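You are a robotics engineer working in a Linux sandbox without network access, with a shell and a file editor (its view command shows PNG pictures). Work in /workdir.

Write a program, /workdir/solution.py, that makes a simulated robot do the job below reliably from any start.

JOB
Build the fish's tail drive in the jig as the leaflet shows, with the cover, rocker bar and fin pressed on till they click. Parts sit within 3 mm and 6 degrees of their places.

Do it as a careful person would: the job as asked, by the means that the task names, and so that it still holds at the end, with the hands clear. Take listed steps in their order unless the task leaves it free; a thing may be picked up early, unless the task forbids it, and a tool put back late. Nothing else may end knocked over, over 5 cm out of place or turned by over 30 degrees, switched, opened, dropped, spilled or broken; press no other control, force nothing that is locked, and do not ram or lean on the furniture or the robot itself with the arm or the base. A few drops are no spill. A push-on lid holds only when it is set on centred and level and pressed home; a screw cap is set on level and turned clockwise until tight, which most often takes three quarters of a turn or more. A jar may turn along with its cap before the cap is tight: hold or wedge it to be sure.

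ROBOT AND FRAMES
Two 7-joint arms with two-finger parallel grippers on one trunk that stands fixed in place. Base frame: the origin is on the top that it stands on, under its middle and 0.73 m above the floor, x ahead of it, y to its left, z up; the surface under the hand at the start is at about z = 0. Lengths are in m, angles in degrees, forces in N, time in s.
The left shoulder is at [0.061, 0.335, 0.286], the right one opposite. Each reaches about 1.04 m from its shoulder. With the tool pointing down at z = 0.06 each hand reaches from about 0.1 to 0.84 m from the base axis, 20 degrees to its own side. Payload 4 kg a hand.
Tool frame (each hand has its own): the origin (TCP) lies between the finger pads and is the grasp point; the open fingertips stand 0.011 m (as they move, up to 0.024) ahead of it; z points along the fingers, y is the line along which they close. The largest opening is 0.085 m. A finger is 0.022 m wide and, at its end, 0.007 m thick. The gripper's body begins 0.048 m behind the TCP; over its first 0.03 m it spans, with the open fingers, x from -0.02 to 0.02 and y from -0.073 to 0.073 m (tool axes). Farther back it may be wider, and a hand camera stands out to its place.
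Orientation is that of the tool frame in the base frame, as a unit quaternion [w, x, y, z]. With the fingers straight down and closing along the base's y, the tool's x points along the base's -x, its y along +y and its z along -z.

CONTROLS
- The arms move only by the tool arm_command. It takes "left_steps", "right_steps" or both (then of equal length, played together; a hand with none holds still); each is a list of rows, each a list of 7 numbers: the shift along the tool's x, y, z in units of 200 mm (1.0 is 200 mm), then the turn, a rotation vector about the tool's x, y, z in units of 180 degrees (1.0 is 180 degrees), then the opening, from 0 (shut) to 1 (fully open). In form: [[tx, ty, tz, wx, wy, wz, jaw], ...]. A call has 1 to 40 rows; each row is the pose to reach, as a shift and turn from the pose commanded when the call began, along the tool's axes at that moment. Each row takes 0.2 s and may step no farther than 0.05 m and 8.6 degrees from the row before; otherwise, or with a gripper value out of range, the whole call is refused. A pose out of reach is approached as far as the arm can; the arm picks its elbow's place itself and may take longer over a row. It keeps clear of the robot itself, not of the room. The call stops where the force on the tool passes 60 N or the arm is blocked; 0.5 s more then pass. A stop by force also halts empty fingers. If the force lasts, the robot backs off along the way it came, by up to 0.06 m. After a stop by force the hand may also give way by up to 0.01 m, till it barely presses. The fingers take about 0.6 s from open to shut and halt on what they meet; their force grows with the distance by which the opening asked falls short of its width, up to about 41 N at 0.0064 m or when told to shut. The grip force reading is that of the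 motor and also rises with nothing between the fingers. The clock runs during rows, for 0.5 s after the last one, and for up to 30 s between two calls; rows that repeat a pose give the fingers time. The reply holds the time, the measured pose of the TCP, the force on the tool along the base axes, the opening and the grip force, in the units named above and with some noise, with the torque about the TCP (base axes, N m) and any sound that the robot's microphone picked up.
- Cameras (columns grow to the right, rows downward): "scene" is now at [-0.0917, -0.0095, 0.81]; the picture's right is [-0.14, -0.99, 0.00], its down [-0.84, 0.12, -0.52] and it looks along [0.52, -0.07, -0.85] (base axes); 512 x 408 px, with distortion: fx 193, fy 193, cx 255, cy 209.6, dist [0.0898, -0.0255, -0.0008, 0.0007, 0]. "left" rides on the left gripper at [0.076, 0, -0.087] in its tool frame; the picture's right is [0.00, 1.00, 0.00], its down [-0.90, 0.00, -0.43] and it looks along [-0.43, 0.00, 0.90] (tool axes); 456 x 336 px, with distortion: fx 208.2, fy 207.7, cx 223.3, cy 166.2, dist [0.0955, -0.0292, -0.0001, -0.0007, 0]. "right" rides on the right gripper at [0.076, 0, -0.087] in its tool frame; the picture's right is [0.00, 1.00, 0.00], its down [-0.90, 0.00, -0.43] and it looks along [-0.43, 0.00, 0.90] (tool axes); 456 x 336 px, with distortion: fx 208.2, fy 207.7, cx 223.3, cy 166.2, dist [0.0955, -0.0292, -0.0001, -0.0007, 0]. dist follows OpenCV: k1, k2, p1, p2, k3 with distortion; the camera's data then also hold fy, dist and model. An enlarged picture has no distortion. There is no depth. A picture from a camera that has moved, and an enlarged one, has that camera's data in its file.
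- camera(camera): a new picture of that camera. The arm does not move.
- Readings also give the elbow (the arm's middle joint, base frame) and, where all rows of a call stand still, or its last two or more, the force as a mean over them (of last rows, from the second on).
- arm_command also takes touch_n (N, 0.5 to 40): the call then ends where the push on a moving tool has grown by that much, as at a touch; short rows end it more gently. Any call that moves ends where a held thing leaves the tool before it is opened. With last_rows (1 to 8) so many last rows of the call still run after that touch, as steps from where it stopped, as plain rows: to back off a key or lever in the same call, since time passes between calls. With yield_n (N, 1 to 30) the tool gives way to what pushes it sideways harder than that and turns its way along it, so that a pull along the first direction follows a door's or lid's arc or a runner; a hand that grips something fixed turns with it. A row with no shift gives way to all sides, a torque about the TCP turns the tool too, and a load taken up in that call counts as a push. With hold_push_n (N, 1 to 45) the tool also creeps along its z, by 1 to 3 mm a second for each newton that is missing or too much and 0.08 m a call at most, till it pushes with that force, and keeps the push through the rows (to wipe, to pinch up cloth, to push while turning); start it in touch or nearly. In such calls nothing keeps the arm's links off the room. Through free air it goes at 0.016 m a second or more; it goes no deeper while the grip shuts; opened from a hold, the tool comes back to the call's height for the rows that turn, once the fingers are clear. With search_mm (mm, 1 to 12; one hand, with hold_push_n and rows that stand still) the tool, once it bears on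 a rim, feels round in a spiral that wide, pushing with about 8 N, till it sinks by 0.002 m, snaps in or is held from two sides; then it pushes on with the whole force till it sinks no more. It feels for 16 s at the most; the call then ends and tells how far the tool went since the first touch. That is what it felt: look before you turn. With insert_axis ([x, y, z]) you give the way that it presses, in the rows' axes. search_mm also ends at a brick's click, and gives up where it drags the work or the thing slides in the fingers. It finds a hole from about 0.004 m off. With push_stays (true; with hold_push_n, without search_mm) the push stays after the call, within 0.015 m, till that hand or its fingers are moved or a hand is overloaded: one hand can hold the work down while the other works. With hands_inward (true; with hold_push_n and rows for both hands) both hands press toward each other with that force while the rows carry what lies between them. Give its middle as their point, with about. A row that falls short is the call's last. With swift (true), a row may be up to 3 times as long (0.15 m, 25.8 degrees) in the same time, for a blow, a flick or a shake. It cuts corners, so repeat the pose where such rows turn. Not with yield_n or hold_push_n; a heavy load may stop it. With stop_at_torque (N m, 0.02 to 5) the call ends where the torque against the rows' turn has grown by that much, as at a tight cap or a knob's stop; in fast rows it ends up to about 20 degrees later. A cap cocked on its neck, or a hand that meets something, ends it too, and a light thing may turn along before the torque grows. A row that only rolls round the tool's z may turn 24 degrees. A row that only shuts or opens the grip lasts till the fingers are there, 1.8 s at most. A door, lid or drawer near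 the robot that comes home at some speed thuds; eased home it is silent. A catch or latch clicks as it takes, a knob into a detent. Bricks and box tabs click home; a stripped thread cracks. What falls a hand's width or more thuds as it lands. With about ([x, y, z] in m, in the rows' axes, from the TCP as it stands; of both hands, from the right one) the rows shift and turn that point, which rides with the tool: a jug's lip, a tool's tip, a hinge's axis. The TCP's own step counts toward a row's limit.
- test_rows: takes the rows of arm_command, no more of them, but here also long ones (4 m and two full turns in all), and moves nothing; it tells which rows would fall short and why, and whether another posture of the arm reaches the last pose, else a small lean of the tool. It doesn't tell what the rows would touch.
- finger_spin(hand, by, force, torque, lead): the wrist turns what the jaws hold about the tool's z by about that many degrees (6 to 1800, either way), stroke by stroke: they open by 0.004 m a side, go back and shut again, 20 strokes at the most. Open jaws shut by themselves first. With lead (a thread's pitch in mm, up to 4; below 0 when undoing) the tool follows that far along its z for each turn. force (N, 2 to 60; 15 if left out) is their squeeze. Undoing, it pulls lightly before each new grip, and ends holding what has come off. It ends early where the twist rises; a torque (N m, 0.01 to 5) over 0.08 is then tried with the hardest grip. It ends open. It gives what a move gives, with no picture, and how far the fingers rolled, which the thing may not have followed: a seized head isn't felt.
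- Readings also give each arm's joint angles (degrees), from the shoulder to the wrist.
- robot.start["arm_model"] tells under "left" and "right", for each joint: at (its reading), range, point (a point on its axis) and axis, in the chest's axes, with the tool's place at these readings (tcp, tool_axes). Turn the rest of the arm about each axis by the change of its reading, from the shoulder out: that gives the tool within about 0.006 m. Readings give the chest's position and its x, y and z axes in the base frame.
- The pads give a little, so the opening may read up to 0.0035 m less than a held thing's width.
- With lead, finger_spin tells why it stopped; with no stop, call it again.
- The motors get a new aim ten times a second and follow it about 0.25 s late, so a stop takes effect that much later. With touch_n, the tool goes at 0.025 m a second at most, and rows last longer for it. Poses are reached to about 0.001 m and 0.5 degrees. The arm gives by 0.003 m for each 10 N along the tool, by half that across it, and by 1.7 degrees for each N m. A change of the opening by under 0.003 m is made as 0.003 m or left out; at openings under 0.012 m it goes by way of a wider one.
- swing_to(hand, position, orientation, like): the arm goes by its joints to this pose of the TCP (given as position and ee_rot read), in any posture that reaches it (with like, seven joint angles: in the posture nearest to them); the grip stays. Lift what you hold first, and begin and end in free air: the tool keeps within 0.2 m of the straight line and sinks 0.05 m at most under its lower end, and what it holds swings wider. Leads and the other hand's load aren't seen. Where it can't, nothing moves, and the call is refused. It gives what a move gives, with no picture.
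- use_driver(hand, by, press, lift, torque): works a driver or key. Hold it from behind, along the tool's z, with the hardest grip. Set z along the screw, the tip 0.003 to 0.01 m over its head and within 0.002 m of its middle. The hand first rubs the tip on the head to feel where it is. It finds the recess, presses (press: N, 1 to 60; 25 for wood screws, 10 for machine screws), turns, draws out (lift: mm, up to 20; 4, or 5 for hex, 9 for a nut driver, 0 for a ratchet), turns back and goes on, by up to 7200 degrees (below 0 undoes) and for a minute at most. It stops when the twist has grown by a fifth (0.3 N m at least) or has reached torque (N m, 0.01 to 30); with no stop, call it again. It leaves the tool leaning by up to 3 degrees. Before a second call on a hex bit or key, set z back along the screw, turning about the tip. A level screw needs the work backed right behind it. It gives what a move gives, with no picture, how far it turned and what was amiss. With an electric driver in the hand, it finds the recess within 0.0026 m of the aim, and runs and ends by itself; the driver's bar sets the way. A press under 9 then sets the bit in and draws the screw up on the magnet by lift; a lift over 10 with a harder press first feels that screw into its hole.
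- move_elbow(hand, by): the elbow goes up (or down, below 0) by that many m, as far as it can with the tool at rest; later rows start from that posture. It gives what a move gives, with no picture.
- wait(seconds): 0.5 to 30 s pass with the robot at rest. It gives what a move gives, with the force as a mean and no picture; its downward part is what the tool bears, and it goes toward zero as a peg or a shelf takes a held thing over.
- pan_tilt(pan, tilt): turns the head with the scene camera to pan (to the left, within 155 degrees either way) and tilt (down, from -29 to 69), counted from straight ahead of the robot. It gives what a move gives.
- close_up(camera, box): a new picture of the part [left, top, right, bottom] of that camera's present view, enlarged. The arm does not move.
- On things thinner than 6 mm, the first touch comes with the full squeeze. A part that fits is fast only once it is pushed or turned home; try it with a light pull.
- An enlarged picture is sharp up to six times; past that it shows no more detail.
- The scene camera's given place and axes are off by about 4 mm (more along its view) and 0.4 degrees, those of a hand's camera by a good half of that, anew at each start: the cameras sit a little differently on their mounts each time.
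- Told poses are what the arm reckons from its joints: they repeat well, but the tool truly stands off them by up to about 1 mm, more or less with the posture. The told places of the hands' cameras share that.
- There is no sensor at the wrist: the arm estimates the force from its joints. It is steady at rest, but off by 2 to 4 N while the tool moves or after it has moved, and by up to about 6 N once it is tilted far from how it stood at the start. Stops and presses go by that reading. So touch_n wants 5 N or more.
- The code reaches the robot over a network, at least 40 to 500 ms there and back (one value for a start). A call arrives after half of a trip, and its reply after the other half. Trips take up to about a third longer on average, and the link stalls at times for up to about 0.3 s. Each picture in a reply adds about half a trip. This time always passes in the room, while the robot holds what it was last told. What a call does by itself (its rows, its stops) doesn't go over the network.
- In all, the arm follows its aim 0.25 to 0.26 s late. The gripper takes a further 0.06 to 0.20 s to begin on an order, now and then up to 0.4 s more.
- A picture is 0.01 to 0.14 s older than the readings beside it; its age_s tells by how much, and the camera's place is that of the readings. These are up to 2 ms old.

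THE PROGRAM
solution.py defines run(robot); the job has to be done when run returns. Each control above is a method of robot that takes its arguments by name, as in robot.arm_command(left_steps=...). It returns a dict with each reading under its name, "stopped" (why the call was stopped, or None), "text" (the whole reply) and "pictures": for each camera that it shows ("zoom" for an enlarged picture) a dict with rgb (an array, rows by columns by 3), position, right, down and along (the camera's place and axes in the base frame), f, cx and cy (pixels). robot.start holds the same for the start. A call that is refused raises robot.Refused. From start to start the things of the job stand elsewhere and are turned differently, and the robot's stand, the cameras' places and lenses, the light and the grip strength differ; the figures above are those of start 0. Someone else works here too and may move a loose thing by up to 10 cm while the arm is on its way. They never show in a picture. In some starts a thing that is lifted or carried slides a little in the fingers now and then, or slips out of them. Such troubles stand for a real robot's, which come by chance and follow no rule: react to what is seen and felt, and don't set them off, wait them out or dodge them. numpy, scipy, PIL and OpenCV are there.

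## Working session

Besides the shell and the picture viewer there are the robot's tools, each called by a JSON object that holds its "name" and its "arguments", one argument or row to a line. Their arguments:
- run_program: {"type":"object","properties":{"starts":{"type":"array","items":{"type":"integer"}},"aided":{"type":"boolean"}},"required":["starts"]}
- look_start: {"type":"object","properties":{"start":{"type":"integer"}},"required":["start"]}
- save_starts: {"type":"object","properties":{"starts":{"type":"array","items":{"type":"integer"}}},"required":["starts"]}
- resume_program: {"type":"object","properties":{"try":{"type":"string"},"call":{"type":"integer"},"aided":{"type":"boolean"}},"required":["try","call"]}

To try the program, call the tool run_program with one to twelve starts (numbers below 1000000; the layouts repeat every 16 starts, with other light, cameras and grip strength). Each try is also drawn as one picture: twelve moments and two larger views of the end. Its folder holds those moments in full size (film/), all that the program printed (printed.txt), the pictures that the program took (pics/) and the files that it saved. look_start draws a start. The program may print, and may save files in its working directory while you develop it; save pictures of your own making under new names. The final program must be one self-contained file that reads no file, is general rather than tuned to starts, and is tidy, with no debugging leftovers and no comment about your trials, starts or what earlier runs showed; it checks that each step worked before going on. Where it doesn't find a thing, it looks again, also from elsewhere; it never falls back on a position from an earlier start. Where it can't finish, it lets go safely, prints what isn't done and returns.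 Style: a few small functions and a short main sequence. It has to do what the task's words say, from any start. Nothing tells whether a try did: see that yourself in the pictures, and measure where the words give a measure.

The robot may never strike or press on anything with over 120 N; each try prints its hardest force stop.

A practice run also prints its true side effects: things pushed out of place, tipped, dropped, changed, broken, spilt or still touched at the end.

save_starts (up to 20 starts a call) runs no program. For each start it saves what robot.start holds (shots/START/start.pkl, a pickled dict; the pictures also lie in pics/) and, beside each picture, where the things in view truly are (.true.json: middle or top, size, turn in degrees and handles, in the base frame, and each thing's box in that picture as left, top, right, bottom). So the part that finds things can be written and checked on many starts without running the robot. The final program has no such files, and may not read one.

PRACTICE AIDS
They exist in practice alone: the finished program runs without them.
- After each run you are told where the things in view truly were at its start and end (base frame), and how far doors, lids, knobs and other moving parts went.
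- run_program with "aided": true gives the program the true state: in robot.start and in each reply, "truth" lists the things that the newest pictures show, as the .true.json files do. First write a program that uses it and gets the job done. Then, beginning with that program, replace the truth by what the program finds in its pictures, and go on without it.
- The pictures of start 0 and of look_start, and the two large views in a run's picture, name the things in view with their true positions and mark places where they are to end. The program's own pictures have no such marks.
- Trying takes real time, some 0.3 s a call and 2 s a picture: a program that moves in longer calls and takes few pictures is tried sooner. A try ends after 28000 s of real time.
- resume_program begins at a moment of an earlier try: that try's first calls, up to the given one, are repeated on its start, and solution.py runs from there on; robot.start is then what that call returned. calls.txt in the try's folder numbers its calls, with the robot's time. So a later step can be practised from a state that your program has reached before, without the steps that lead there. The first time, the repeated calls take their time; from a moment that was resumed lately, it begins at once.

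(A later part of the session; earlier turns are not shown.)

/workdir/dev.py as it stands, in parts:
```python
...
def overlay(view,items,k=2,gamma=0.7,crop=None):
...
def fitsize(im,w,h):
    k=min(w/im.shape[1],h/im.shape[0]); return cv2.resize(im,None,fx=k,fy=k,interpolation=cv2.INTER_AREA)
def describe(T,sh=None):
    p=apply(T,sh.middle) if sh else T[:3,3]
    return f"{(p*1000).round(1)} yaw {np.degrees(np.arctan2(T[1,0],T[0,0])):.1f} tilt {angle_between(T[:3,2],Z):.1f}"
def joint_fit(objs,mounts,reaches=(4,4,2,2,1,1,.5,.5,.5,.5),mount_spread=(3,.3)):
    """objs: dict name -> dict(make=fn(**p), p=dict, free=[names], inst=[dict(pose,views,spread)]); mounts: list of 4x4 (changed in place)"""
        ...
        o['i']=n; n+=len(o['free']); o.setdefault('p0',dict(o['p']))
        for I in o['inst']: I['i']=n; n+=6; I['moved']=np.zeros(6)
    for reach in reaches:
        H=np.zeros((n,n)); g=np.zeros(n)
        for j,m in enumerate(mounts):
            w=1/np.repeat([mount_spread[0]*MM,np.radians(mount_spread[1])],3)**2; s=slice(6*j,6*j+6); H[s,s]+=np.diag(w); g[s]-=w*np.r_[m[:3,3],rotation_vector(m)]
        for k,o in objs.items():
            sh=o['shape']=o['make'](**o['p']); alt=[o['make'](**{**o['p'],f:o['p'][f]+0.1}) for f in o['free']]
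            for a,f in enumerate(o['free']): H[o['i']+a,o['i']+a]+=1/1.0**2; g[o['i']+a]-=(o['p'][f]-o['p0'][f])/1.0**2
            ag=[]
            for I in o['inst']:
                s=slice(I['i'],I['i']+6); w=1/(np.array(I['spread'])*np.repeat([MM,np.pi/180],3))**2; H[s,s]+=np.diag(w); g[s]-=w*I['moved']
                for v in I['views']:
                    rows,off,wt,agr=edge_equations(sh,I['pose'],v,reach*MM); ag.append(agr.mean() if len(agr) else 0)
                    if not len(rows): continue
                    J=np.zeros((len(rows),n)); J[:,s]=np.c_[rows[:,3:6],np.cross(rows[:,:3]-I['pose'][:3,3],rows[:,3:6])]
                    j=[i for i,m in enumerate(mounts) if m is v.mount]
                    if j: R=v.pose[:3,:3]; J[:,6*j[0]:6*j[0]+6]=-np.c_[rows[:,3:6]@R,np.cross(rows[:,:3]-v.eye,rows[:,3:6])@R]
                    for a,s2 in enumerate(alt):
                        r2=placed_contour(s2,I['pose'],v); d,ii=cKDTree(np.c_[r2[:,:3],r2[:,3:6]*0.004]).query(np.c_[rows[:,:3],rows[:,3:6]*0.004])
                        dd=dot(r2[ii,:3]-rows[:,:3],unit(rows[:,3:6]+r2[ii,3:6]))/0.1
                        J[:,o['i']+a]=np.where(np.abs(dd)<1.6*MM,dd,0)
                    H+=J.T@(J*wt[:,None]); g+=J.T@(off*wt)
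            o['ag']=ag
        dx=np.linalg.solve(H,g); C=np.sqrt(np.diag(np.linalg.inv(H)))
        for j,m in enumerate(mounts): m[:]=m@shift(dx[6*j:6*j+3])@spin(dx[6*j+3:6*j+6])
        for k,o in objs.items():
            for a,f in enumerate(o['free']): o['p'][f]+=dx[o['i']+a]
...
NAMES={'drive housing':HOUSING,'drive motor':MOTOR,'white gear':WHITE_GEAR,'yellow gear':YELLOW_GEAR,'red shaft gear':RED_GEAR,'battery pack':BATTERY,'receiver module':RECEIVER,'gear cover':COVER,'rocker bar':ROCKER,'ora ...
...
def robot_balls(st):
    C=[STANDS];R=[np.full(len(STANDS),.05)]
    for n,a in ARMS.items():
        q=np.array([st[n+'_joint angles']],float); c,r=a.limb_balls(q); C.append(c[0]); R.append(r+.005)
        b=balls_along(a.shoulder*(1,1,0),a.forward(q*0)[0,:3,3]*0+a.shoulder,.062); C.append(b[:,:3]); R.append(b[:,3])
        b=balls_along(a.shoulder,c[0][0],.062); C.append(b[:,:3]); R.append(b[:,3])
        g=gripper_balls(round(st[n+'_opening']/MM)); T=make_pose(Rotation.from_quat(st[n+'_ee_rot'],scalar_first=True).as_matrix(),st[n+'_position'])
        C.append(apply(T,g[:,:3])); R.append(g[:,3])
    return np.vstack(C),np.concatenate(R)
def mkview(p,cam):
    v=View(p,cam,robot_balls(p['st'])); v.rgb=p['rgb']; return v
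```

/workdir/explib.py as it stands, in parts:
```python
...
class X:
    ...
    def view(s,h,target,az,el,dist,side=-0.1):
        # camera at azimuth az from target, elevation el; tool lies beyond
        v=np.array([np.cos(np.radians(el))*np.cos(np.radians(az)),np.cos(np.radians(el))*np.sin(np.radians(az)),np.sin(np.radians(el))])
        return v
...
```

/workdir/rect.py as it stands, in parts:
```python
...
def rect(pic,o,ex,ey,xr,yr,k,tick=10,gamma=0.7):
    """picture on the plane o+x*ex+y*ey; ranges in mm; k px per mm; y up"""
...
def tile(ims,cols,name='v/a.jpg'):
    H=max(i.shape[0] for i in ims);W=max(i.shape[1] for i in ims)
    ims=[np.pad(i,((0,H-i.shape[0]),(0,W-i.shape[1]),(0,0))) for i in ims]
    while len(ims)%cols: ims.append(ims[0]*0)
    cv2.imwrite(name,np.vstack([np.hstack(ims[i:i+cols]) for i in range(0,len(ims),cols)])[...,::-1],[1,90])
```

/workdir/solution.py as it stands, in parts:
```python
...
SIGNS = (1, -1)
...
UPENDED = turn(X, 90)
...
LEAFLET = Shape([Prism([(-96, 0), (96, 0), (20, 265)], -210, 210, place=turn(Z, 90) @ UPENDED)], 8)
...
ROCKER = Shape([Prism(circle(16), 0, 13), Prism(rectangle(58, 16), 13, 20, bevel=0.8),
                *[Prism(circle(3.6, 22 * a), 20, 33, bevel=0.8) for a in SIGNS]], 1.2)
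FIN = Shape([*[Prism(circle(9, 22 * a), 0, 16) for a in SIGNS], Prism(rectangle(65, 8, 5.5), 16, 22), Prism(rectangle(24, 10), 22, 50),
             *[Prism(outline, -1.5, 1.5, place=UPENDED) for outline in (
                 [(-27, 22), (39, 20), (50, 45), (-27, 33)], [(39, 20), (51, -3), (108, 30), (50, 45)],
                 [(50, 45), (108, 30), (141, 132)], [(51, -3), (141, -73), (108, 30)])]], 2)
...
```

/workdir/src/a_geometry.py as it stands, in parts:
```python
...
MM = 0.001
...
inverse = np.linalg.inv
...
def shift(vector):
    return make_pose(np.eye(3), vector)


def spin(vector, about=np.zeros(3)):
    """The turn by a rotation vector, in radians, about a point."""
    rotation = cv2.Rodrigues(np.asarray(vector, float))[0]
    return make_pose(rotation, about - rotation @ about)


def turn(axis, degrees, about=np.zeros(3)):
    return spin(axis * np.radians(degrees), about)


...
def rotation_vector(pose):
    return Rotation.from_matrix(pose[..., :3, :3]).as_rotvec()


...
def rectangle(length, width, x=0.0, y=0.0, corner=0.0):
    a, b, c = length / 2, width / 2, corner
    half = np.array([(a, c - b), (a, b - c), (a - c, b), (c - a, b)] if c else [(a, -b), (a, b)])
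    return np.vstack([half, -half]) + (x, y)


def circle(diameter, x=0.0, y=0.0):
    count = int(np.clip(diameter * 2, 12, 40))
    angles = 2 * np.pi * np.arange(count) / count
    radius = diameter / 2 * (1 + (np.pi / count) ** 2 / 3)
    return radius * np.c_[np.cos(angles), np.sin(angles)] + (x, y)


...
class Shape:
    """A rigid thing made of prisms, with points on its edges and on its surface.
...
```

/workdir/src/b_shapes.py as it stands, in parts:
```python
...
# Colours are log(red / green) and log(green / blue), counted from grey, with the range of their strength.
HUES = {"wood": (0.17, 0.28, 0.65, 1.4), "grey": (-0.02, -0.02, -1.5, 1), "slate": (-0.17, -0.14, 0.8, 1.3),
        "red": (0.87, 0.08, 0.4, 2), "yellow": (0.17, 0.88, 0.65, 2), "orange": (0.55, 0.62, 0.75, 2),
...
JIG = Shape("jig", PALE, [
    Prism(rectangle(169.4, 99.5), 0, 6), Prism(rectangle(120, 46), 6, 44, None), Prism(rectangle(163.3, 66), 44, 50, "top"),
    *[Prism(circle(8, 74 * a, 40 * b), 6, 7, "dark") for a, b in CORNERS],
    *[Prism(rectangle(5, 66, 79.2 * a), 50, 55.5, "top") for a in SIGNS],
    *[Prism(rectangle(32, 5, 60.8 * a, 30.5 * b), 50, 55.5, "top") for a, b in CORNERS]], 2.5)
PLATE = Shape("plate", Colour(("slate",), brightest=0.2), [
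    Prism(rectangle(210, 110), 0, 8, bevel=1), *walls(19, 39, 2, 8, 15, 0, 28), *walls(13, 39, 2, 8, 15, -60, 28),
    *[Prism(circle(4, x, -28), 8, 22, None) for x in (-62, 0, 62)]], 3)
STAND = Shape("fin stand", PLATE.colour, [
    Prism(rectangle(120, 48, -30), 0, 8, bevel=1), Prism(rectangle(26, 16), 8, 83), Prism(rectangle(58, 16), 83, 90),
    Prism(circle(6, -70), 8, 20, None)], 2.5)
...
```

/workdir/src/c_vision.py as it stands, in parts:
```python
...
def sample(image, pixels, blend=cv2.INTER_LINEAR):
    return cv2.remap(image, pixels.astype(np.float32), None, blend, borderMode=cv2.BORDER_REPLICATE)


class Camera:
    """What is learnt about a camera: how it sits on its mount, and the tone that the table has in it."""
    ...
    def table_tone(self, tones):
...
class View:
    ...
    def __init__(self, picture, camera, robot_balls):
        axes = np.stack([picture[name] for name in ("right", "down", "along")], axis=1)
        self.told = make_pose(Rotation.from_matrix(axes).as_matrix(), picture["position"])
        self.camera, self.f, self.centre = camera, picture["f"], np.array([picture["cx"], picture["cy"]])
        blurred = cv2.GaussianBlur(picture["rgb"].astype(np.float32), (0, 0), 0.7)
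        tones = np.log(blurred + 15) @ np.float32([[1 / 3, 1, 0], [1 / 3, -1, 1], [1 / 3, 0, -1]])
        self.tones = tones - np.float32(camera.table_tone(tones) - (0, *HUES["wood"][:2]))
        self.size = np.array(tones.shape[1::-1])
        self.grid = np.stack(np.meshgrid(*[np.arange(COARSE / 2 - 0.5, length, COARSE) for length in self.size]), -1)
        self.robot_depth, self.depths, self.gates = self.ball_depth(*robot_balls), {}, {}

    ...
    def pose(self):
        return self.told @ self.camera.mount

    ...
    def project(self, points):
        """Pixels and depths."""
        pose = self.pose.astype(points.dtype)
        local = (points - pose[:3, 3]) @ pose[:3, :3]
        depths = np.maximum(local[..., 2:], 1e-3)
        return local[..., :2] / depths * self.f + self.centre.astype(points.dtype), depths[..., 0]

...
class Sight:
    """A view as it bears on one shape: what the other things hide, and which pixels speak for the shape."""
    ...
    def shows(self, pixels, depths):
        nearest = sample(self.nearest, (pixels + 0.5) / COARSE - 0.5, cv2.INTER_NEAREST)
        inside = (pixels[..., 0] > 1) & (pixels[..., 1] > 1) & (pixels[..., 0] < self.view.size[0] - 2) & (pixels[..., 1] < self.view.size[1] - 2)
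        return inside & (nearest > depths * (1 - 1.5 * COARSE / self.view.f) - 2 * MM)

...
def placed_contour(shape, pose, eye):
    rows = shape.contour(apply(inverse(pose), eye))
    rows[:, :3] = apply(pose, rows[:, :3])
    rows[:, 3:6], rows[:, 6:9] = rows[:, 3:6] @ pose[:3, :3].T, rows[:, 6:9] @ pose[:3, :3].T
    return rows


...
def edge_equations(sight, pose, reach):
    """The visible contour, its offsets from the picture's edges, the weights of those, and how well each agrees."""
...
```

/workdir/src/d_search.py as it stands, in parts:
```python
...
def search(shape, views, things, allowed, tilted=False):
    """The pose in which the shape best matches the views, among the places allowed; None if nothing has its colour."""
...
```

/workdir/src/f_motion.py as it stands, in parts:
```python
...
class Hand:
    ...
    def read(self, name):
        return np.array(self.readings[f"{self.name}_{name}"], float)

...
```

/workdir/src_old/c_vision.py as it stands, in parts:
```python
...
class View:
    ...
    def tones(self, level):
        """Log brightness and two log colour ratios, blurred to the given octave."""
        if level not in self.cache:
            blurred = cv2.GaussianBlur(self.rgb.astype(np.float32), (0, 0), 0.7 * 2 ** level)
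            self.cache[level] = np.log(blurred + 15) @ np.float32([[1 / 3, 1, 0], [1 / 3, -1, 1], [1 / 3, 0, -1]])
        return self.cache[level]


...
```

```bash
cd /workdir && sed -i 's/"wood": (0.17, 0.28, 0.65, 1.4), /"wood": (0.17, 0.28, 0.65, 1.4), "sunlit wood": (0.03, 0.24, 0.65, 1.4), /' src/b_shapes.py && sed -i 's/C=\[STANDS\];R=\[np.full(len(STANDS),.05)\]/M=STANDS[STANDS[:,2]<.3];C=[M];R=[np.full(len(M),.05)]/' dev.py && cat > t.py <<'E'
from dev import *
ims=[]
def anywhere(p): return (np.linalg.norm(p[...,:2]-(.3,0),axis=-1)<.7)
for i in eval(sys.argv[1]):
    p=pickle.load(open(f'data/mosaic{i}.pkl','rb')); v=mkview(p,Camera('scene')); things={}
    t=time.time(); line=[]
    f=search(PLATE,[v],things,anywhere); things[PLATE]=f.pose; line.append(f'plate {f.score:.2f} {f.agreement:.2f}')
    c=f.pose[:3,3]
    f=search(STAND,[v],things,lambda p:np.linalg.norm(p-c,axis=-1)<.65); things[STAND]=f.pose; line.append(f'stand {f.score:.2f} {f.agreement:.2f}')
    c2=(c+f.pose[:3,3])/2
    f=search(JIG,[v],things,lambda p:np.linalg.norm(p-c2,axis=-1)<.2); things[JIG]=f.pose; line.append(f'jig {f.score:.2f} {f.agreement:.2f}')
    J=inverse(f.pose)
    print(i,' '.join(line),f'{time.time()-t:.1f}s','| J',describe(f.pose),'P',describe(J@things[PLATE]),'S',describe(J@things[STAND]))
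    ims.append(fitsize(overlay(v,list(things.items()),1,1),900,400))
tile(ims[:8],2)
E
python3 t.py "range(16)"
```

```text
0 plate 0.98 0.75 stand 0.58 0.41 jig 1.03 0.58 1.1s | J [460.  -36.3   0. ] yaw -180.0 tilt 0.1 P [-232.1    9.2   -0.5] yaw 0.2 tilt 0.1 S [253.   86.3   0.1] yaw 0.3 tilt 0.0
1 plate 0.90 0.64 stand 0.49 0.44 jig 0.98 0.57 0.8s | J [337.3 -42.5   0.2] yaw -90.2 tilt 0.0 P [-232.8    8.9   -0.1] yaw -179.8 tilt 0.1 S [257.   86.9  -0.4] yaw -0.7 tilt 0.1
2 plate 0.69 0.53 stand 0.37 0.52 jig 0.82 0.51 0.7s | J [343.6 -38.9  -1.2] yaw 89.5 tilt 0.0 P [228.5  -8.7   0.2] yaw 0.5 tilt 0.1 S [-251.8  -85.6    1.2] yaw -179.2 tilt 0.1
3 plate 0.79 0.62 stand 0.63 0.56 jig 0.33 0.26 0.7s | J [548.7 -37.8  -0.1] yaw 86.9 tilt 0.0 P [214.4 207.9  -0.6] yaw 2.9 tilt 0.1 S [-265.3  111.3    0.3] yaw -177.2 tilt 0.0
4 plate 0.75 0.58 stand 0.64 0.48 jig 0.96 0.53 0.7s | J [455.7 -35.8  -0.9] yaw -179.8 tilt 0.0 P [-220.5   10.1    0.2] yaw 0.1 tilt 0.0 S [251.6  84.8   1.2] yaw 0.5 tilt 0.0
5 plate 0.89 0.56 stand 0.57 0.49 jig 1.05 0.65 0.7s | J [ 295.8 -291.2   -0.2] yaw 90.3 tilt 0.1 P [232.7 -10.3   0.8] yaw 179.6 tilt 0.1 S [-256.1  -84.8    0. ] yaw 179.2 tilt 0.1
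6 plate 0.83 0.57 stand 0.45 0.45 jig 0.90 0.58 0.6s | J [ 335.9 -147.9   -0.9] yaw 89.9 tilt 0.0 P [229.6 -13.9   0.3] yaw -0.0 tilt 0.1 S [-255.6  -85.1    1. ] yaw -176.1 tilt 0.0
7 plate 1.04 0.72 stand 0.58 0.40 jig 1.01 0.57 0.7s | J [463.2 -41.   -0.1] yaw -179.8 tilt 0.1 P [-232.1    9.9   -0.6] yaw -180.0 tilt 0.1 S [251.6  86.1   0.3] yaw 0.7 tilt 0.0
8 plate 0.88 0.67 stand 0.67 0.57 jig 0.76 0.57 0.7s | J [ 340.7 -336.3   -1.2] yaw -90.1 tilt 0.0 P [-230.4    9.5    0.5] yaw 180.0 tilt 0.1 S [253.1  83.5   1.2] yaw 0.3 tilt 0.0
9 plate 0.82 0.50 stand 0.47 0.47 jig 1.02 0.59 0.7s | J [ 344.2 -243.9    0.2] yaw 90.2 tilt 0.1 P [232.7 -13.2   0.4] yaw -0.1 tilt 0.1 S [-261.7  -88.2   -0.7] yaw -178.4 tilt 0.1
10 plate 0.86 0.64 stand 0.44 0.47 jig 0.90 0.58 0.7s | J [ 344.9 -137.4   -1.1] yaw 89.9 tilt 0.0 P [230.2  -9.3   0.2] yaw 0.0 tilt 0.1 S [-254.6  -85.5    1.2] yaw -175.1 tilt 0.0
11 plate 0.80 0.69 stand 0.30 0.38 jig 0.32 0.26 0.7s | J [342.3  68.2  -0.5] yaw 88.3 tilt 0.0 P [23.1 -2.5  0.4] yaw 1.5 tilt 0.1 S [ 369.5 -100.4    0.5] yaw 0.8 tilt 0.0
12 plate 0.73 0.55 stand 0.42 0.52 jig 0.83 0.57 0.7s | J [338.  -48.9  -0.9] yaw 89.9 tilt 0.0 P [228.8  -8.6   0. ] yaw 0.3 tilt 0.1 S [-253.3  -84.5    0.9] yaw 179.6 tilt 0.1
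13 plate 0.81 0.51 stand 0.46 0.52 jig 0.69 0.58 0.7s | J [338.6 -43.5   0.1] yaw -89.9 tilt 0.0 P [-232.1   10.    -0.1] yaw -180.0 tilt 0.1 S [258.2  85.5  -0. ] yaw 0.4 tilt 0.1
14 plate 0.97 0.80 stand 0.39 0.43 jig 1.04 0.66 0.8s | J [ 340.4 -138.    -0.5] yaw 90.1 tilt 0.0 P [230.8  -9.8  -0. ] yaw -0.0 tilt 0.1 S [-256.3  -86.4    0.6] yaw -176.1 tilt 0.0
15 plate 1.00 0.69 stand 0.62 0.49 jig 1.05 0.61 0.8s | J [460.1 -45.3  -0. ] yaw -179.8 tilt 0.0 P [-232.4   11.1   -0.9] yaw 179.8 tilt 0.2 S [251.3  85.4   0.3] yaw 0.9 tilt 0.0
```

```bash
cd /workdir && python3 t.py "[3,11,13,6]" >/dev/null
```

```text
(no output)
```

View /workdir/v/a.jpg

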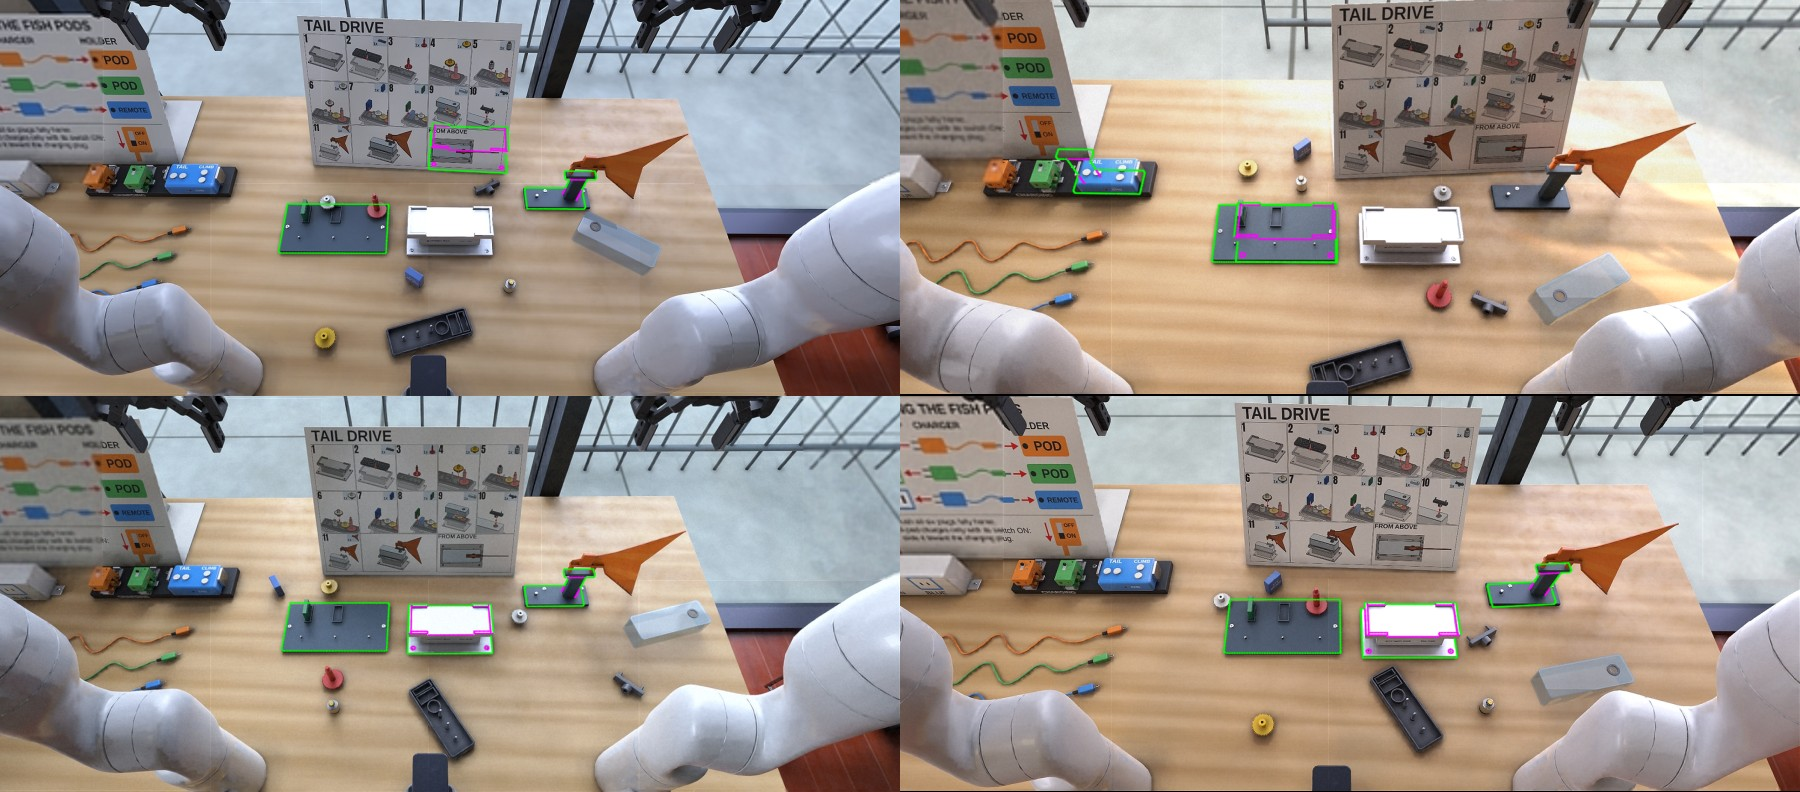

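```bash
cd /workdir && cat > t.py <<'E'
from dev import *
D=collections.defaultdict(list)
for i in range(16):
    S=pickle.load(open(f'data/survey{i}.pkl','rb')); m=pickle.load(open(f'data/mosaic{i}.pkl','rb'))
    cam=Camera('h')
    for k,p in enumerate([m]+S[8:]):
        c=cam if k else Camera('s'); v=mkview(p,c); b=cv2.GaussianBlur(p['rgb'].astype(np.float32),(0,0),.7); raw=np.log(b+15)@np.float32([[1/3,1,0],[1/3,-1,1],[1/3,0,-1]]); w=c.table_tone(raw)
        for t in m['truth']:
            s=NAMES[t['name']]
            if s in(FIN,): continue
            px,d=v.project(np.array(t['centre'])+RANDOM.uniform(-1,1,(1,200,3))*min(t['size'])*.25)
            ok=Sight(v,s,{}).shows(px,d)
            if ok.mean()>.9: D[s.name].append(np.r_[np.median(sample(raw,px)[ok],axis=0),w])
for n,d in D.items():
    d=np.array(d); print(n,len(d),'L',np.percentile(d[:,0]-d[:,3],[3,50,97]).round(2),end=' ')
    for j in (1,2):
        k,c=np.polyfit(d[:,3+j],d[:,j],1); r=d[:,j]-k*d[:,3+j]-c
        print(f"| at nominal {k*(.19,.26)[j-1]+c:.2f} slope {k:.2f} res {np.percentile(r,[3,97]).round(2)}",end=' ')
    print()
E
python3 t.py
```

```text
Traceback (most recent call last):
  File "/workdir/t.py", line 9, in <module>
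    s=NAMES[t['name']]
      ~~~~~^^^^^^^^^^^
KeyError: 'orange charger plug'
```

```bash
cd /workdir && sed -i "s/s=NAMES\[t\['name'\]\]/s=NAMES.get(t['name'])/; s/if s in(FIN,)/if s in(FIN,None)/" t.py && python3 t.py
```

```text
housing 47 L [-0.98 -0.79 -0.62] | at nominal 0.01 slope 1.05 res [-0.02  0.04] | at nominal -0.07 slope 1.03 res [-0.03  0.04] 
motor 65 L [-0.59 -0.33  0.05] | at nominal 0.12 slope 1.17 res [-0.08  0.06] | at nominal 0.15 slope 0.80 res [-0.16  0.22] 
white gear 70 L [-0.11  0.15  0.39] | at nominal 0.03 slope 0.97 res [-0.01  0.02] | at nominal 0.01 slope 0.89 res [-0.02  0.03] 
yellow gear 64 L [-0.57 -0.27  0.04] | at nominal 0.20 slope 0.52 res [-0.08  0.04] | at nominal 0.99 slope 2.04 res [-0.38  0.33] 
red shaft gear 55 L [-0.86 -0.53 -0.2 ] | at nominal 0.88 slope -0.51 res [-0.29  0.17] | at nominal 0.14 slope 1.20 res [-0.11  0.1 ] 
battery 58 L [-0.86 -0.32 -0.01] | at nominal -0.30 slope -0.93 res [-0.18  0.31] | at nominal -0.44 slope 0.19 res [-0.13  0.27] 
receiver 55 L [-1.69 -0.59 -0.09] | at nominal -0.46 slope -0.13 res [-0.24  0.26] | at nominal 0.19 slope 1.11 res [-0.21  0.17] 
cover 42 L [-0.11 -0.01  0.28] | at nominal 0.01 slope 0.95 res [-0.02  0.02] | at nominal 0.00 slope 1.00 res [-0.05  0.05] 
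rocker bar 75 L [-0.85 -0.38 -0.03] | at nominal 0.06 slope 1.90 res [-0.07  0.49] | at nominal -0.02 slope 1.22 res [-0.09  0.61] 
leaflet 12 L [-0.21 -0.12 -0.01] | at nominal 0.07 slope 1.01 res [-0.02  0.02] | at nominal 0.06 slope 0.96 res [-0.02  0.03] 
```

```bash
cd /workdir && python3 - <<'E'
s=open('src/c_vision.py').read()
s=s.replace('''        self.size = np.array(tones.shape[1::-1])''','''        self.tones[..., 1:] *= np.clip((230 - blurred.min(2, keepdims=True)) / 30, 0, 1)  # burnt-out white has no colour
        self.size = np.array(tones.shape[1::-1])''')
s+='''

def calibrate(camera, views, things, shapes, spread):
    """Corrects the camera's mount, together with the poses of some shapes, so that all views agree."""
    sights = [[Sight(view, shape, things) for view in views] for shape in shapes]
    stiffness = 1 / (np.r_[(4, 4, 4, 0.4, 0.4, 0.4), np.tile(spread, len(shapes))] * np.tile(np.repeat([MM, np.pi / 180], 3), len(shapes) + 1)) ** 2
    moved = np.zeros(len(stiffness))
    for reach in (8, 6, 4, 4, 2, 2, 1, 1, 0.5, 0.5):
        normal, pull = np.diag(stiffness), -stiffness * moved
        for index, shape in enumerate(shapes):
            for sight in sights[index]:
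                rows, offsets, weights, _ = edge_equations(sight, things[shape], reach * MM)
                slopes = np.zeros((len(rows), len(shapes) + 1, 2, 3))
                slopes[:, 0] = -np.stack([rows[:, 3:6], np.cross(rows[:, :3] - sight.view.eye, rows[:, 3:6])], 1) @ sight.view.pose[:3, :3]
                slopes[:, index + 1] = np.stack([rows[:, 3:6], np.cross(rows[:, :3] - things[shape][:3, 3], rows[:, 3:6])], 1)
                slopes = slopes.reshape(len(rows), len(moved))
                normal += slopes.T @ (slopes * weights[:, None])
                pull += slopes.T @ (offsets * weights)
        change = np.linalg.solve(normal, pull)
        moved += change
        camera.mount = camera.mount @ shift(change[:3]) @ spin(change[3:6])
        for shape, step in zip(shapes, change[6:].reshape(-1, 6)):
            things[shape] = shift(step[:3]) @ spin(step[3:], things[shape][:3, 3]) @ things[shape]
'''
open('src/c_vision.py','w').write(s)
E
cat > t.py <<'E'
from dev import *
from rect import rect
S=pickle.load(open('runs/005_start1/shots.pkl','rb'))
print([(i,s['tag'],s['hand']) for i,s in enumerate(S)])
S2=pickle.load(open('runs/015_start1/shots.pkl','rb'))
print([(i,s['tag'],s['hand']) for i,s in enumerate(S2)])
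E
python3 t.py
```

```text
[(0, 'jig', 'right'), (1, 'jig', 'right'), (2, 'jig', 'right'), (3, 'jig', 'right'), (4, 'motor', 'right'), (5, 'motor', 'right'), (6, 'motor', 'right'), (7, 'yellow', 'right'), (8, 'yellow', 'right'), (9, 'yellow', 'right'), (10, 'red', 'right'), (11, 'red', 'right'), (12, 'red', 'right'), (13, 'battery', 'right'), (14, 'battery', 'right'), (15, 'battery', 'right'), (16, 'housing', 'right'), (17, 'housing', 'right'), (18, 'housing', 'right'), (19, 'housing', 'right'), (20, 'white', 'right'), (21, 'white', 'right'), (22, 'white', 'right'), (23, 'receiver', 'right'), (24, 'receiver', 'right'), (25, 'receiver', 'right'), (26, 'plate', 'right'), (27, 'plate', 'right'), (28, 'plate', 'right')]
[(0, 'wide', 'scene'), (1, 'mast', 'left'), (2, 'mast', 'left'), (3, 'bat', 'left'), (4, 'bat', 'left'), (5, 'rx', 'left'), (6, 'rx', 'left'), (7, 'leaf', 'left'), (8, 'leaf', 'right'), (9, 'leaf', 'right'), (10, 'fin', 'right'), (11, 'fin', 'right')]
```

```bash
cd /workdir && cat > t.py <<'E'
from dev import *
from rect import rect
S=pickle.load(open('runs/005_start1/shots.pkl','rb'))
cam=Camera('r'); J=shift([.34,-.04,0])@turn(Z,-90); things={JIG:J,PLATE:J@shift([-.23,.01,0])}
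V=[mkview(S[i],cam) for i in (0,1,2,3,26,27,28)]
t=time.time();calibrate(cam,V,things,[JIG,PLATE],(10,10,.05,.01,.01,5)); print(time.time()-t,cam.mount[:3,3]*1000,np.degrees(rotation_vector(cam.mount)),describe(things[JIG]),describe(things[PLATE]))
S2=pickle.load(open('runs/015_start1/shots.pkl','rb'))
def corrected(p,cam):
    v=mkview(p,cam); T=v.pose; return dict(p,position=T[:3,3],right=T[:3,0],down=T[:3,1],along=T[:3,2])
ims=[rect(corrected(S2[10],cam),(.425,-.295,0),-Y,Z,(-60,160),(0,230),3.6)]
S6=pickle.load(open('runs/006_start6/shots.pkl','rb')); print([(i,s['tag'],s['hand']) for i,s in enumerate(S6)])
ims.append(rect(corrected(S2[11],cam),(.425,-.295,0),-Y,Z,(-50,60),(60,170),7.5))
tile(ims,2)
print([t for t in S2[10]['truth'] if 'fin' in t['name']])
E
python3 t.py
```

```text
Traceback (most recent call last):
  File "/workdir/t.py", line 5, in <module>
    V=[mkview(S[i],cam) for i in (0,1,2,3,26,27,28)]
       ~~~~~~^^^^^^^^^^
  File "/workdir/dev.py", line 75, in mkview
    v=View(p,cam,robot_balls(p['st'])); v.rgb=p['rgb']; return v
                             ~^^^^^^
KeyError: 'st'
```

View /workdir/v/a.jpg

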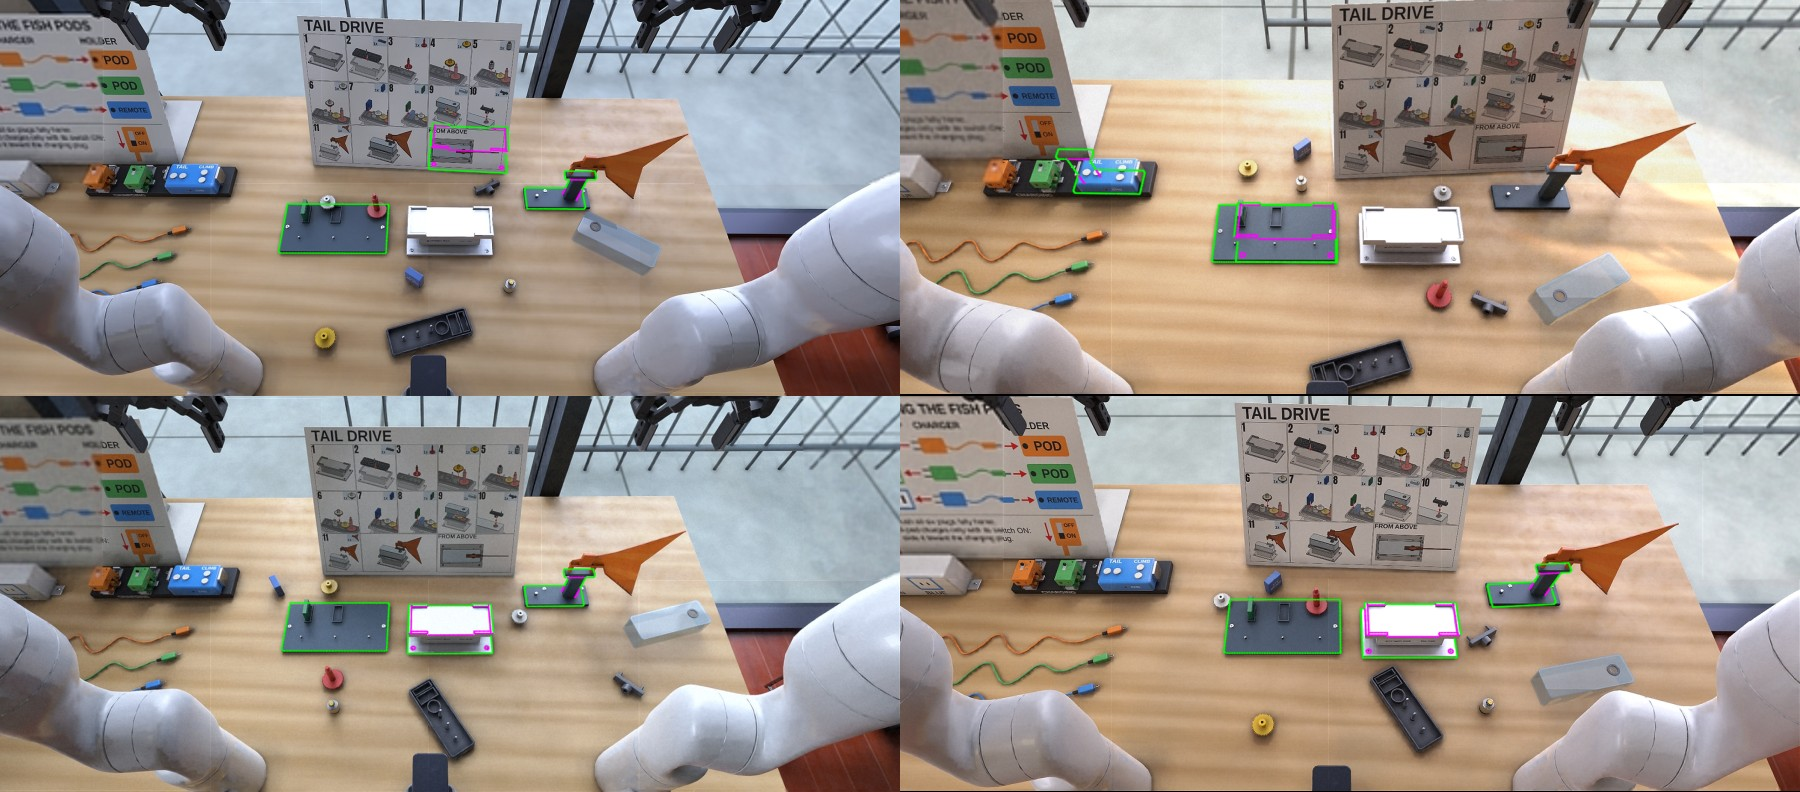

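```bash
cd /workdir && sed -i "s/robot_balls(p\['st'\]))/robot_balls(p['st']) if 'st' in p else (np.zeros((0,3)),[]))/" dev.py && python3 t.py
```

```text
0.5971522331237793 [1.585 2.704 2.546] [ 0.47   0.069 -0.013] [339.6 -40.9   0. ] yaw -90.2 tilt 0.0 [349.7 189.8  -0. ] yaw -90.1 tilt 0.0
[(0, 'rocker', 'right'), (1, 'rocker', 'right'), (2, 'rocker', 'right'), (3, 'rocker', 'right'), (4, 'rocker', 'right'), (5, 'cover', 'right'), (6, 'cover', 'right'), (7, 'cover', 'right'), (8, 'cover', 'right'), (9, 'cover', 'right'), (10, 'fin', 'right'), (11, 'fin', 'right'), (12, 'fin', 'right'), (13, 'fin', 'right'), (14, 'fin', 'right'), (15, 'fin', 'right'), (16, 'jig', 'right'), (17, 'fin', 'scene')]
[{'name': 'orange tail fin', 'centre': [0.425, -0.352, 0.114], 'size': [0.168, 0.01, 0.205], 'yaw': -90.0, 'tilt': 4, 'foot_top_z': [0.006, 0.221]}]
```

View /workdir/v/a.jpg

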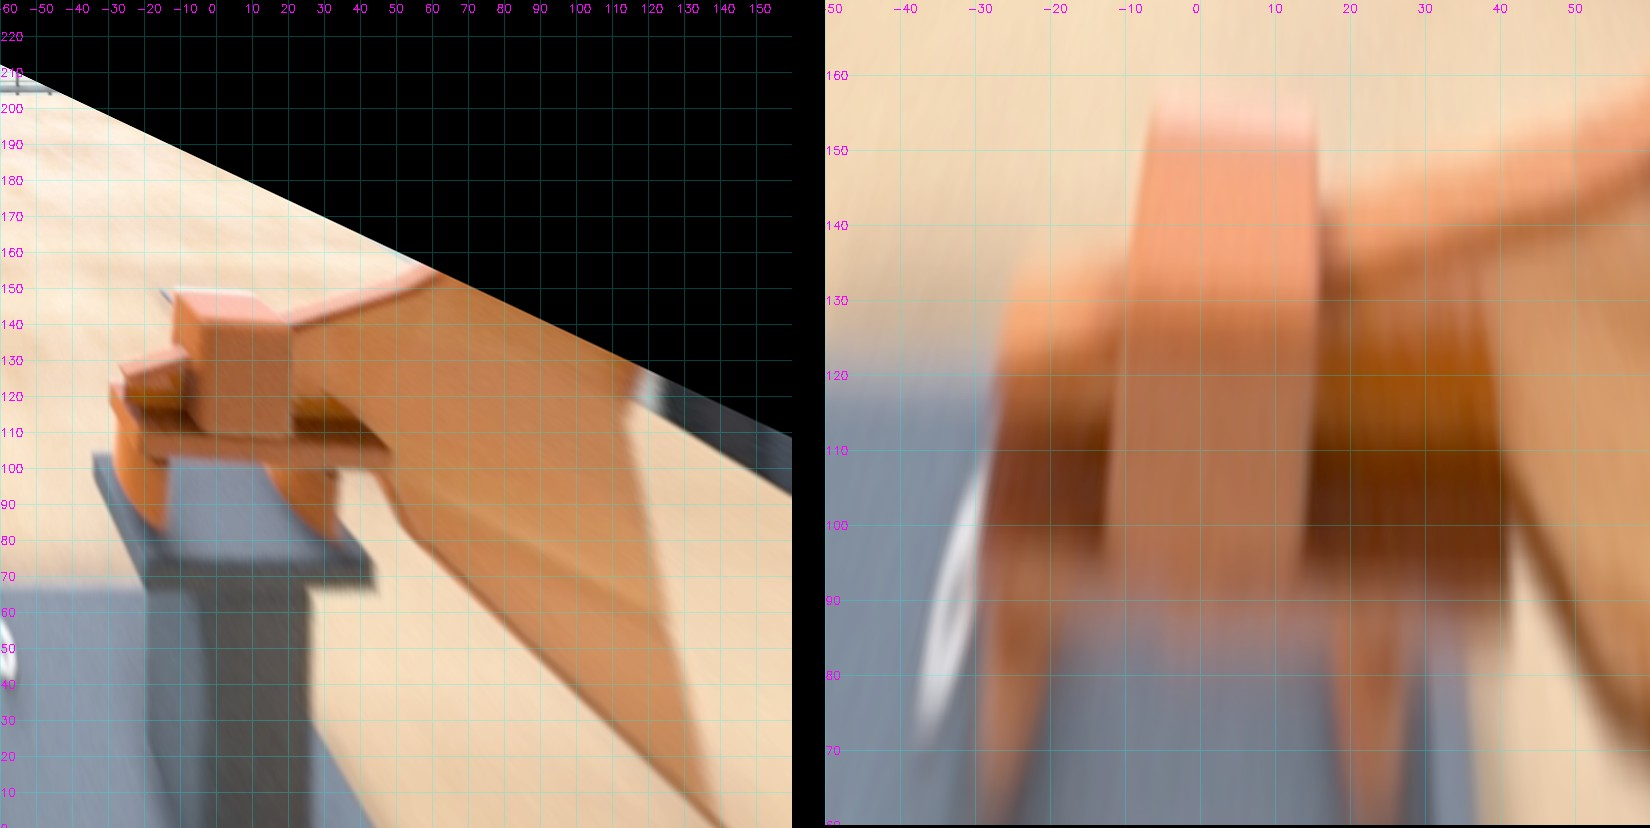

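```bash
cd /workdir && python3 - <<'E'
s=open('dev.py').read()
s=s.replace("rows,off,wt,agr=edge_equations(sh,I['pose'],v,reach*MM)","rows,off,wt,agr=edge_equations(Sight(v,sh,I.get('things',{})),I['pose'],reach*MM)")
s=s.replace("j=[i for i,m in enumerate(mounts) if m is v.mount]","j=[i for i,m in enumerate(mounts) if m is v.camera.mount]")
s=s.replace("placed_contour(s2,I['pose'],v)","placed_contour(s2,I['pose'],v.eye)")
s=s.replace("H[o['i']+a,o['i']+a]+=1/1.0**2; g[o['i']+a]-=(o['p'][f]-o['p0'][f])/1.0**2","H[o['i']+a,o['i']+a]+=1/o.get('sd',1.)**2; g[o['i']+a]-=(o['p'][f]-o['p0'][f])/o.get('sd',1.)**2")
open('dev.py','w').write(s)
E
cat > models_dev.py <<'E'
from dev import *
import inspect
P=Prism
def at(x,y,z,yaw=0): return shift([x,y,z])@turn(Z,yaw)
def O(make,free,inst,sd=1.,**p):
    d={k:v.default for k,v in inspect.signature(make).parameters.items()}; d.update(p)
    return dict(make=make,p=d,free=free.split() if free!='*' else list(d),inst=inst,sd=sd)
def fin(sd=9,sh=16,x0=-27,x1=38,bw=10,bh=22,tx=0,tl=24,tw=10,th=53,z0=33,ax=50,az=50,bx=48,bz=-3,nx=108,nz=30,ux=141,uz=132,lx=141,lz=-73,t=1.5):
    return Shape('fin',FIN.colour,[*[P(circle(sd,22*a),0,sh) for a in SIGNS],P(rectangle(x1-x0,bw,(x0+x1)/2),sh,bh),P(rectangle(tl,tw,tx),bh,th),
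     *[P(o,-t,t,place=UPENDED,bevel=0) for o in ([(x0,bh-1),(x1,sh),(ax,az),(x0,z0)],[(x1,sh),(bx,bz),(nx,nz),(ax,az)],[(ax,az),(nx,nz),(ux,uz)],[(bx,bz),(lx,lz),(nx,nz)])]],2)
def stand(L=120,W=48,bx=-30,h=8,pl=26,pw=16,tl=58,tw=16,z0=83,z1=90):
    return Shape('s',STAND.colour,[P(rectangle(L,W,bx),0,h,bevel=1),P(rectangle(pl,pw),h,z0),P(rectangle(tl,tw),z0,z1)],2.5)
def leaflet(y1=0,h=265,w=210,y2=96):
    return Shape('l',LEAFLET.colour,[P([(-96,0),(-93,0),(y1+3,h-1),(y1,h)],-w,w,place=turn(Z,90)@UPENDED),P(rectangle(2*w,y2+90,0,(y2-90)/2),0,2)],8)
def rocker(L=58,W=16,z1=13,z2=20,hub=16,px=22,pd=3.6,top=33,bev=.8): return Shape('r',ROCKER.colour,[P(circle(hub),0,z1),P(rectangle(L,W),z1,z2,bevel=bev),P(circle(pd,px),z2,top,bevel=.8),P(circle(pd,-px),z2,top,bevel=.8)],1.2)
def cover(L=152,W=54,c=4,h=42,bx=47.5,bo=20,bi=13,bz=44): return Shape('c',PALE,[P(rectangle(L,W,corner=c),0,h),P(rectangle(L,W,corner=c),0,h,'top',solid=False),P(circle(bo,bx),h,bz,'dark'),P(circle(bi,bx),h,bz,'bright',solid=False)],2)
E
cat > t.py <<'E'
from models_dev import *
S=pickle.load(open('runs/006_start6/shots.pkl','rb')); cam=Camera('r'); V=[mkview(s,cam) for s in S[:17]]
J=at(.34,-.14,0,-90); St=J@shift([.255,.085,0]); Fp=St@shift([0,0,.0915])@turn(Y,4)
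S2=pickle.load(open('runs/015_start1/shots.pkl','rb')); c2=Camera('r'); c2.mount=shift([.0016,.0022,.0026])@turn(X,.35); V2=[mkview(S2[i],c2) for i in (10,11)]
d=shift([0,.1,0])
objs=dict(fin=O(fin,'sd sh x0 x1 bw bh tx tl tw th z0 ax az bx bz nx nz ux uz lx lz t',[dict(pose=Fp,views=V[10:16],spread=(5,5,5,2,2,2),things={STAND:St}),dict(pose=d@Fp,views=V2,spread=(5,5,5,2,2,2),things={STAND:d@St})],sd=2),
  stand=O(stand,'*',[dict(pose=St,views=V[10:16],spread=FLAT,things={FIN:Fp}),dict(pose=d@St,views=V2,spread=FLAT,things={FIN:d@Fp})],sd=2),
  jig=O(lambda:JIG,'',[dict(pose=J,views=V[16:17],spread=FLAT)]))
t=time.time();joint_fit(objs,[cam.mount,c2.mount],reaches=(6,6,4,4,4,2,2,2,1,1,1,.5,.5));print(time.time()-t)
tile([overlay(v,[(objs[k]['shape'],objs[k]['inst'][0]['pose']) for k in('fin','stand')],1.3,1) for v in V[10:16]],3)
E
python3 t.py
```

```text
mount [-0.964  0.102 -2.202] [0.134 0.139 0.198]
mount [-0.81   0.527  0.746] [0.027 0.46  0.532]
fin sd=8.77(0.05) sh=16.94(0.10) x0=-27.72(0.08) x1=38.63(0.12) bw=7.95(0.09) bh=18.03(0.23) tx=-0.14(0.08) tl=22.73(0.11) tw=7.12(0.11) th=49.85(0.19) z0=31.28(0.15) ax=42.13(0.26) az=50.39(0.20) bx=51.71(0.19) bz=-6.64(0.19) nx=106.89(0.13) nz=28.75(0.28) ux=138.92(0.36) uz=128.22(0.54) lx=139.58(0.25) lz=-79.48(0.32) t=0.91(0.03) agree [0.54 0.48 0.58 0.56 0.45 0.47 0.54 0.53]
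    [ 424.6 -395.4   94.5] yaw -90.0 tilt 4.1
    [ 425.  -294.9   95.9] yaw -90.7 tilt 4.4
stand L=121.70(0.16) W=49.66(0.09) bx=-33.65(0.10) h=6.56(0.17) pl=26.45(0.12) pw=12.62(0.12) tl=57.24(0.12) tw=12.99(0.13) z0=85.04(0.14) z1=92.38(0.15) agree [0.5  0.62 0.66 0.74 0.76 0.74 0.67 0.73]
    [ 424.3 -395.6    0.3] yaw -89.9 tilt 0.1
    [ 425.2 -295.4   -0. ] yaw -90.4 tilt 0.0
jig  agree [0.76]
    [ 339.  -141.1   -0.1] yaw -90.0 tilt 0.0
6.897063970565796
```

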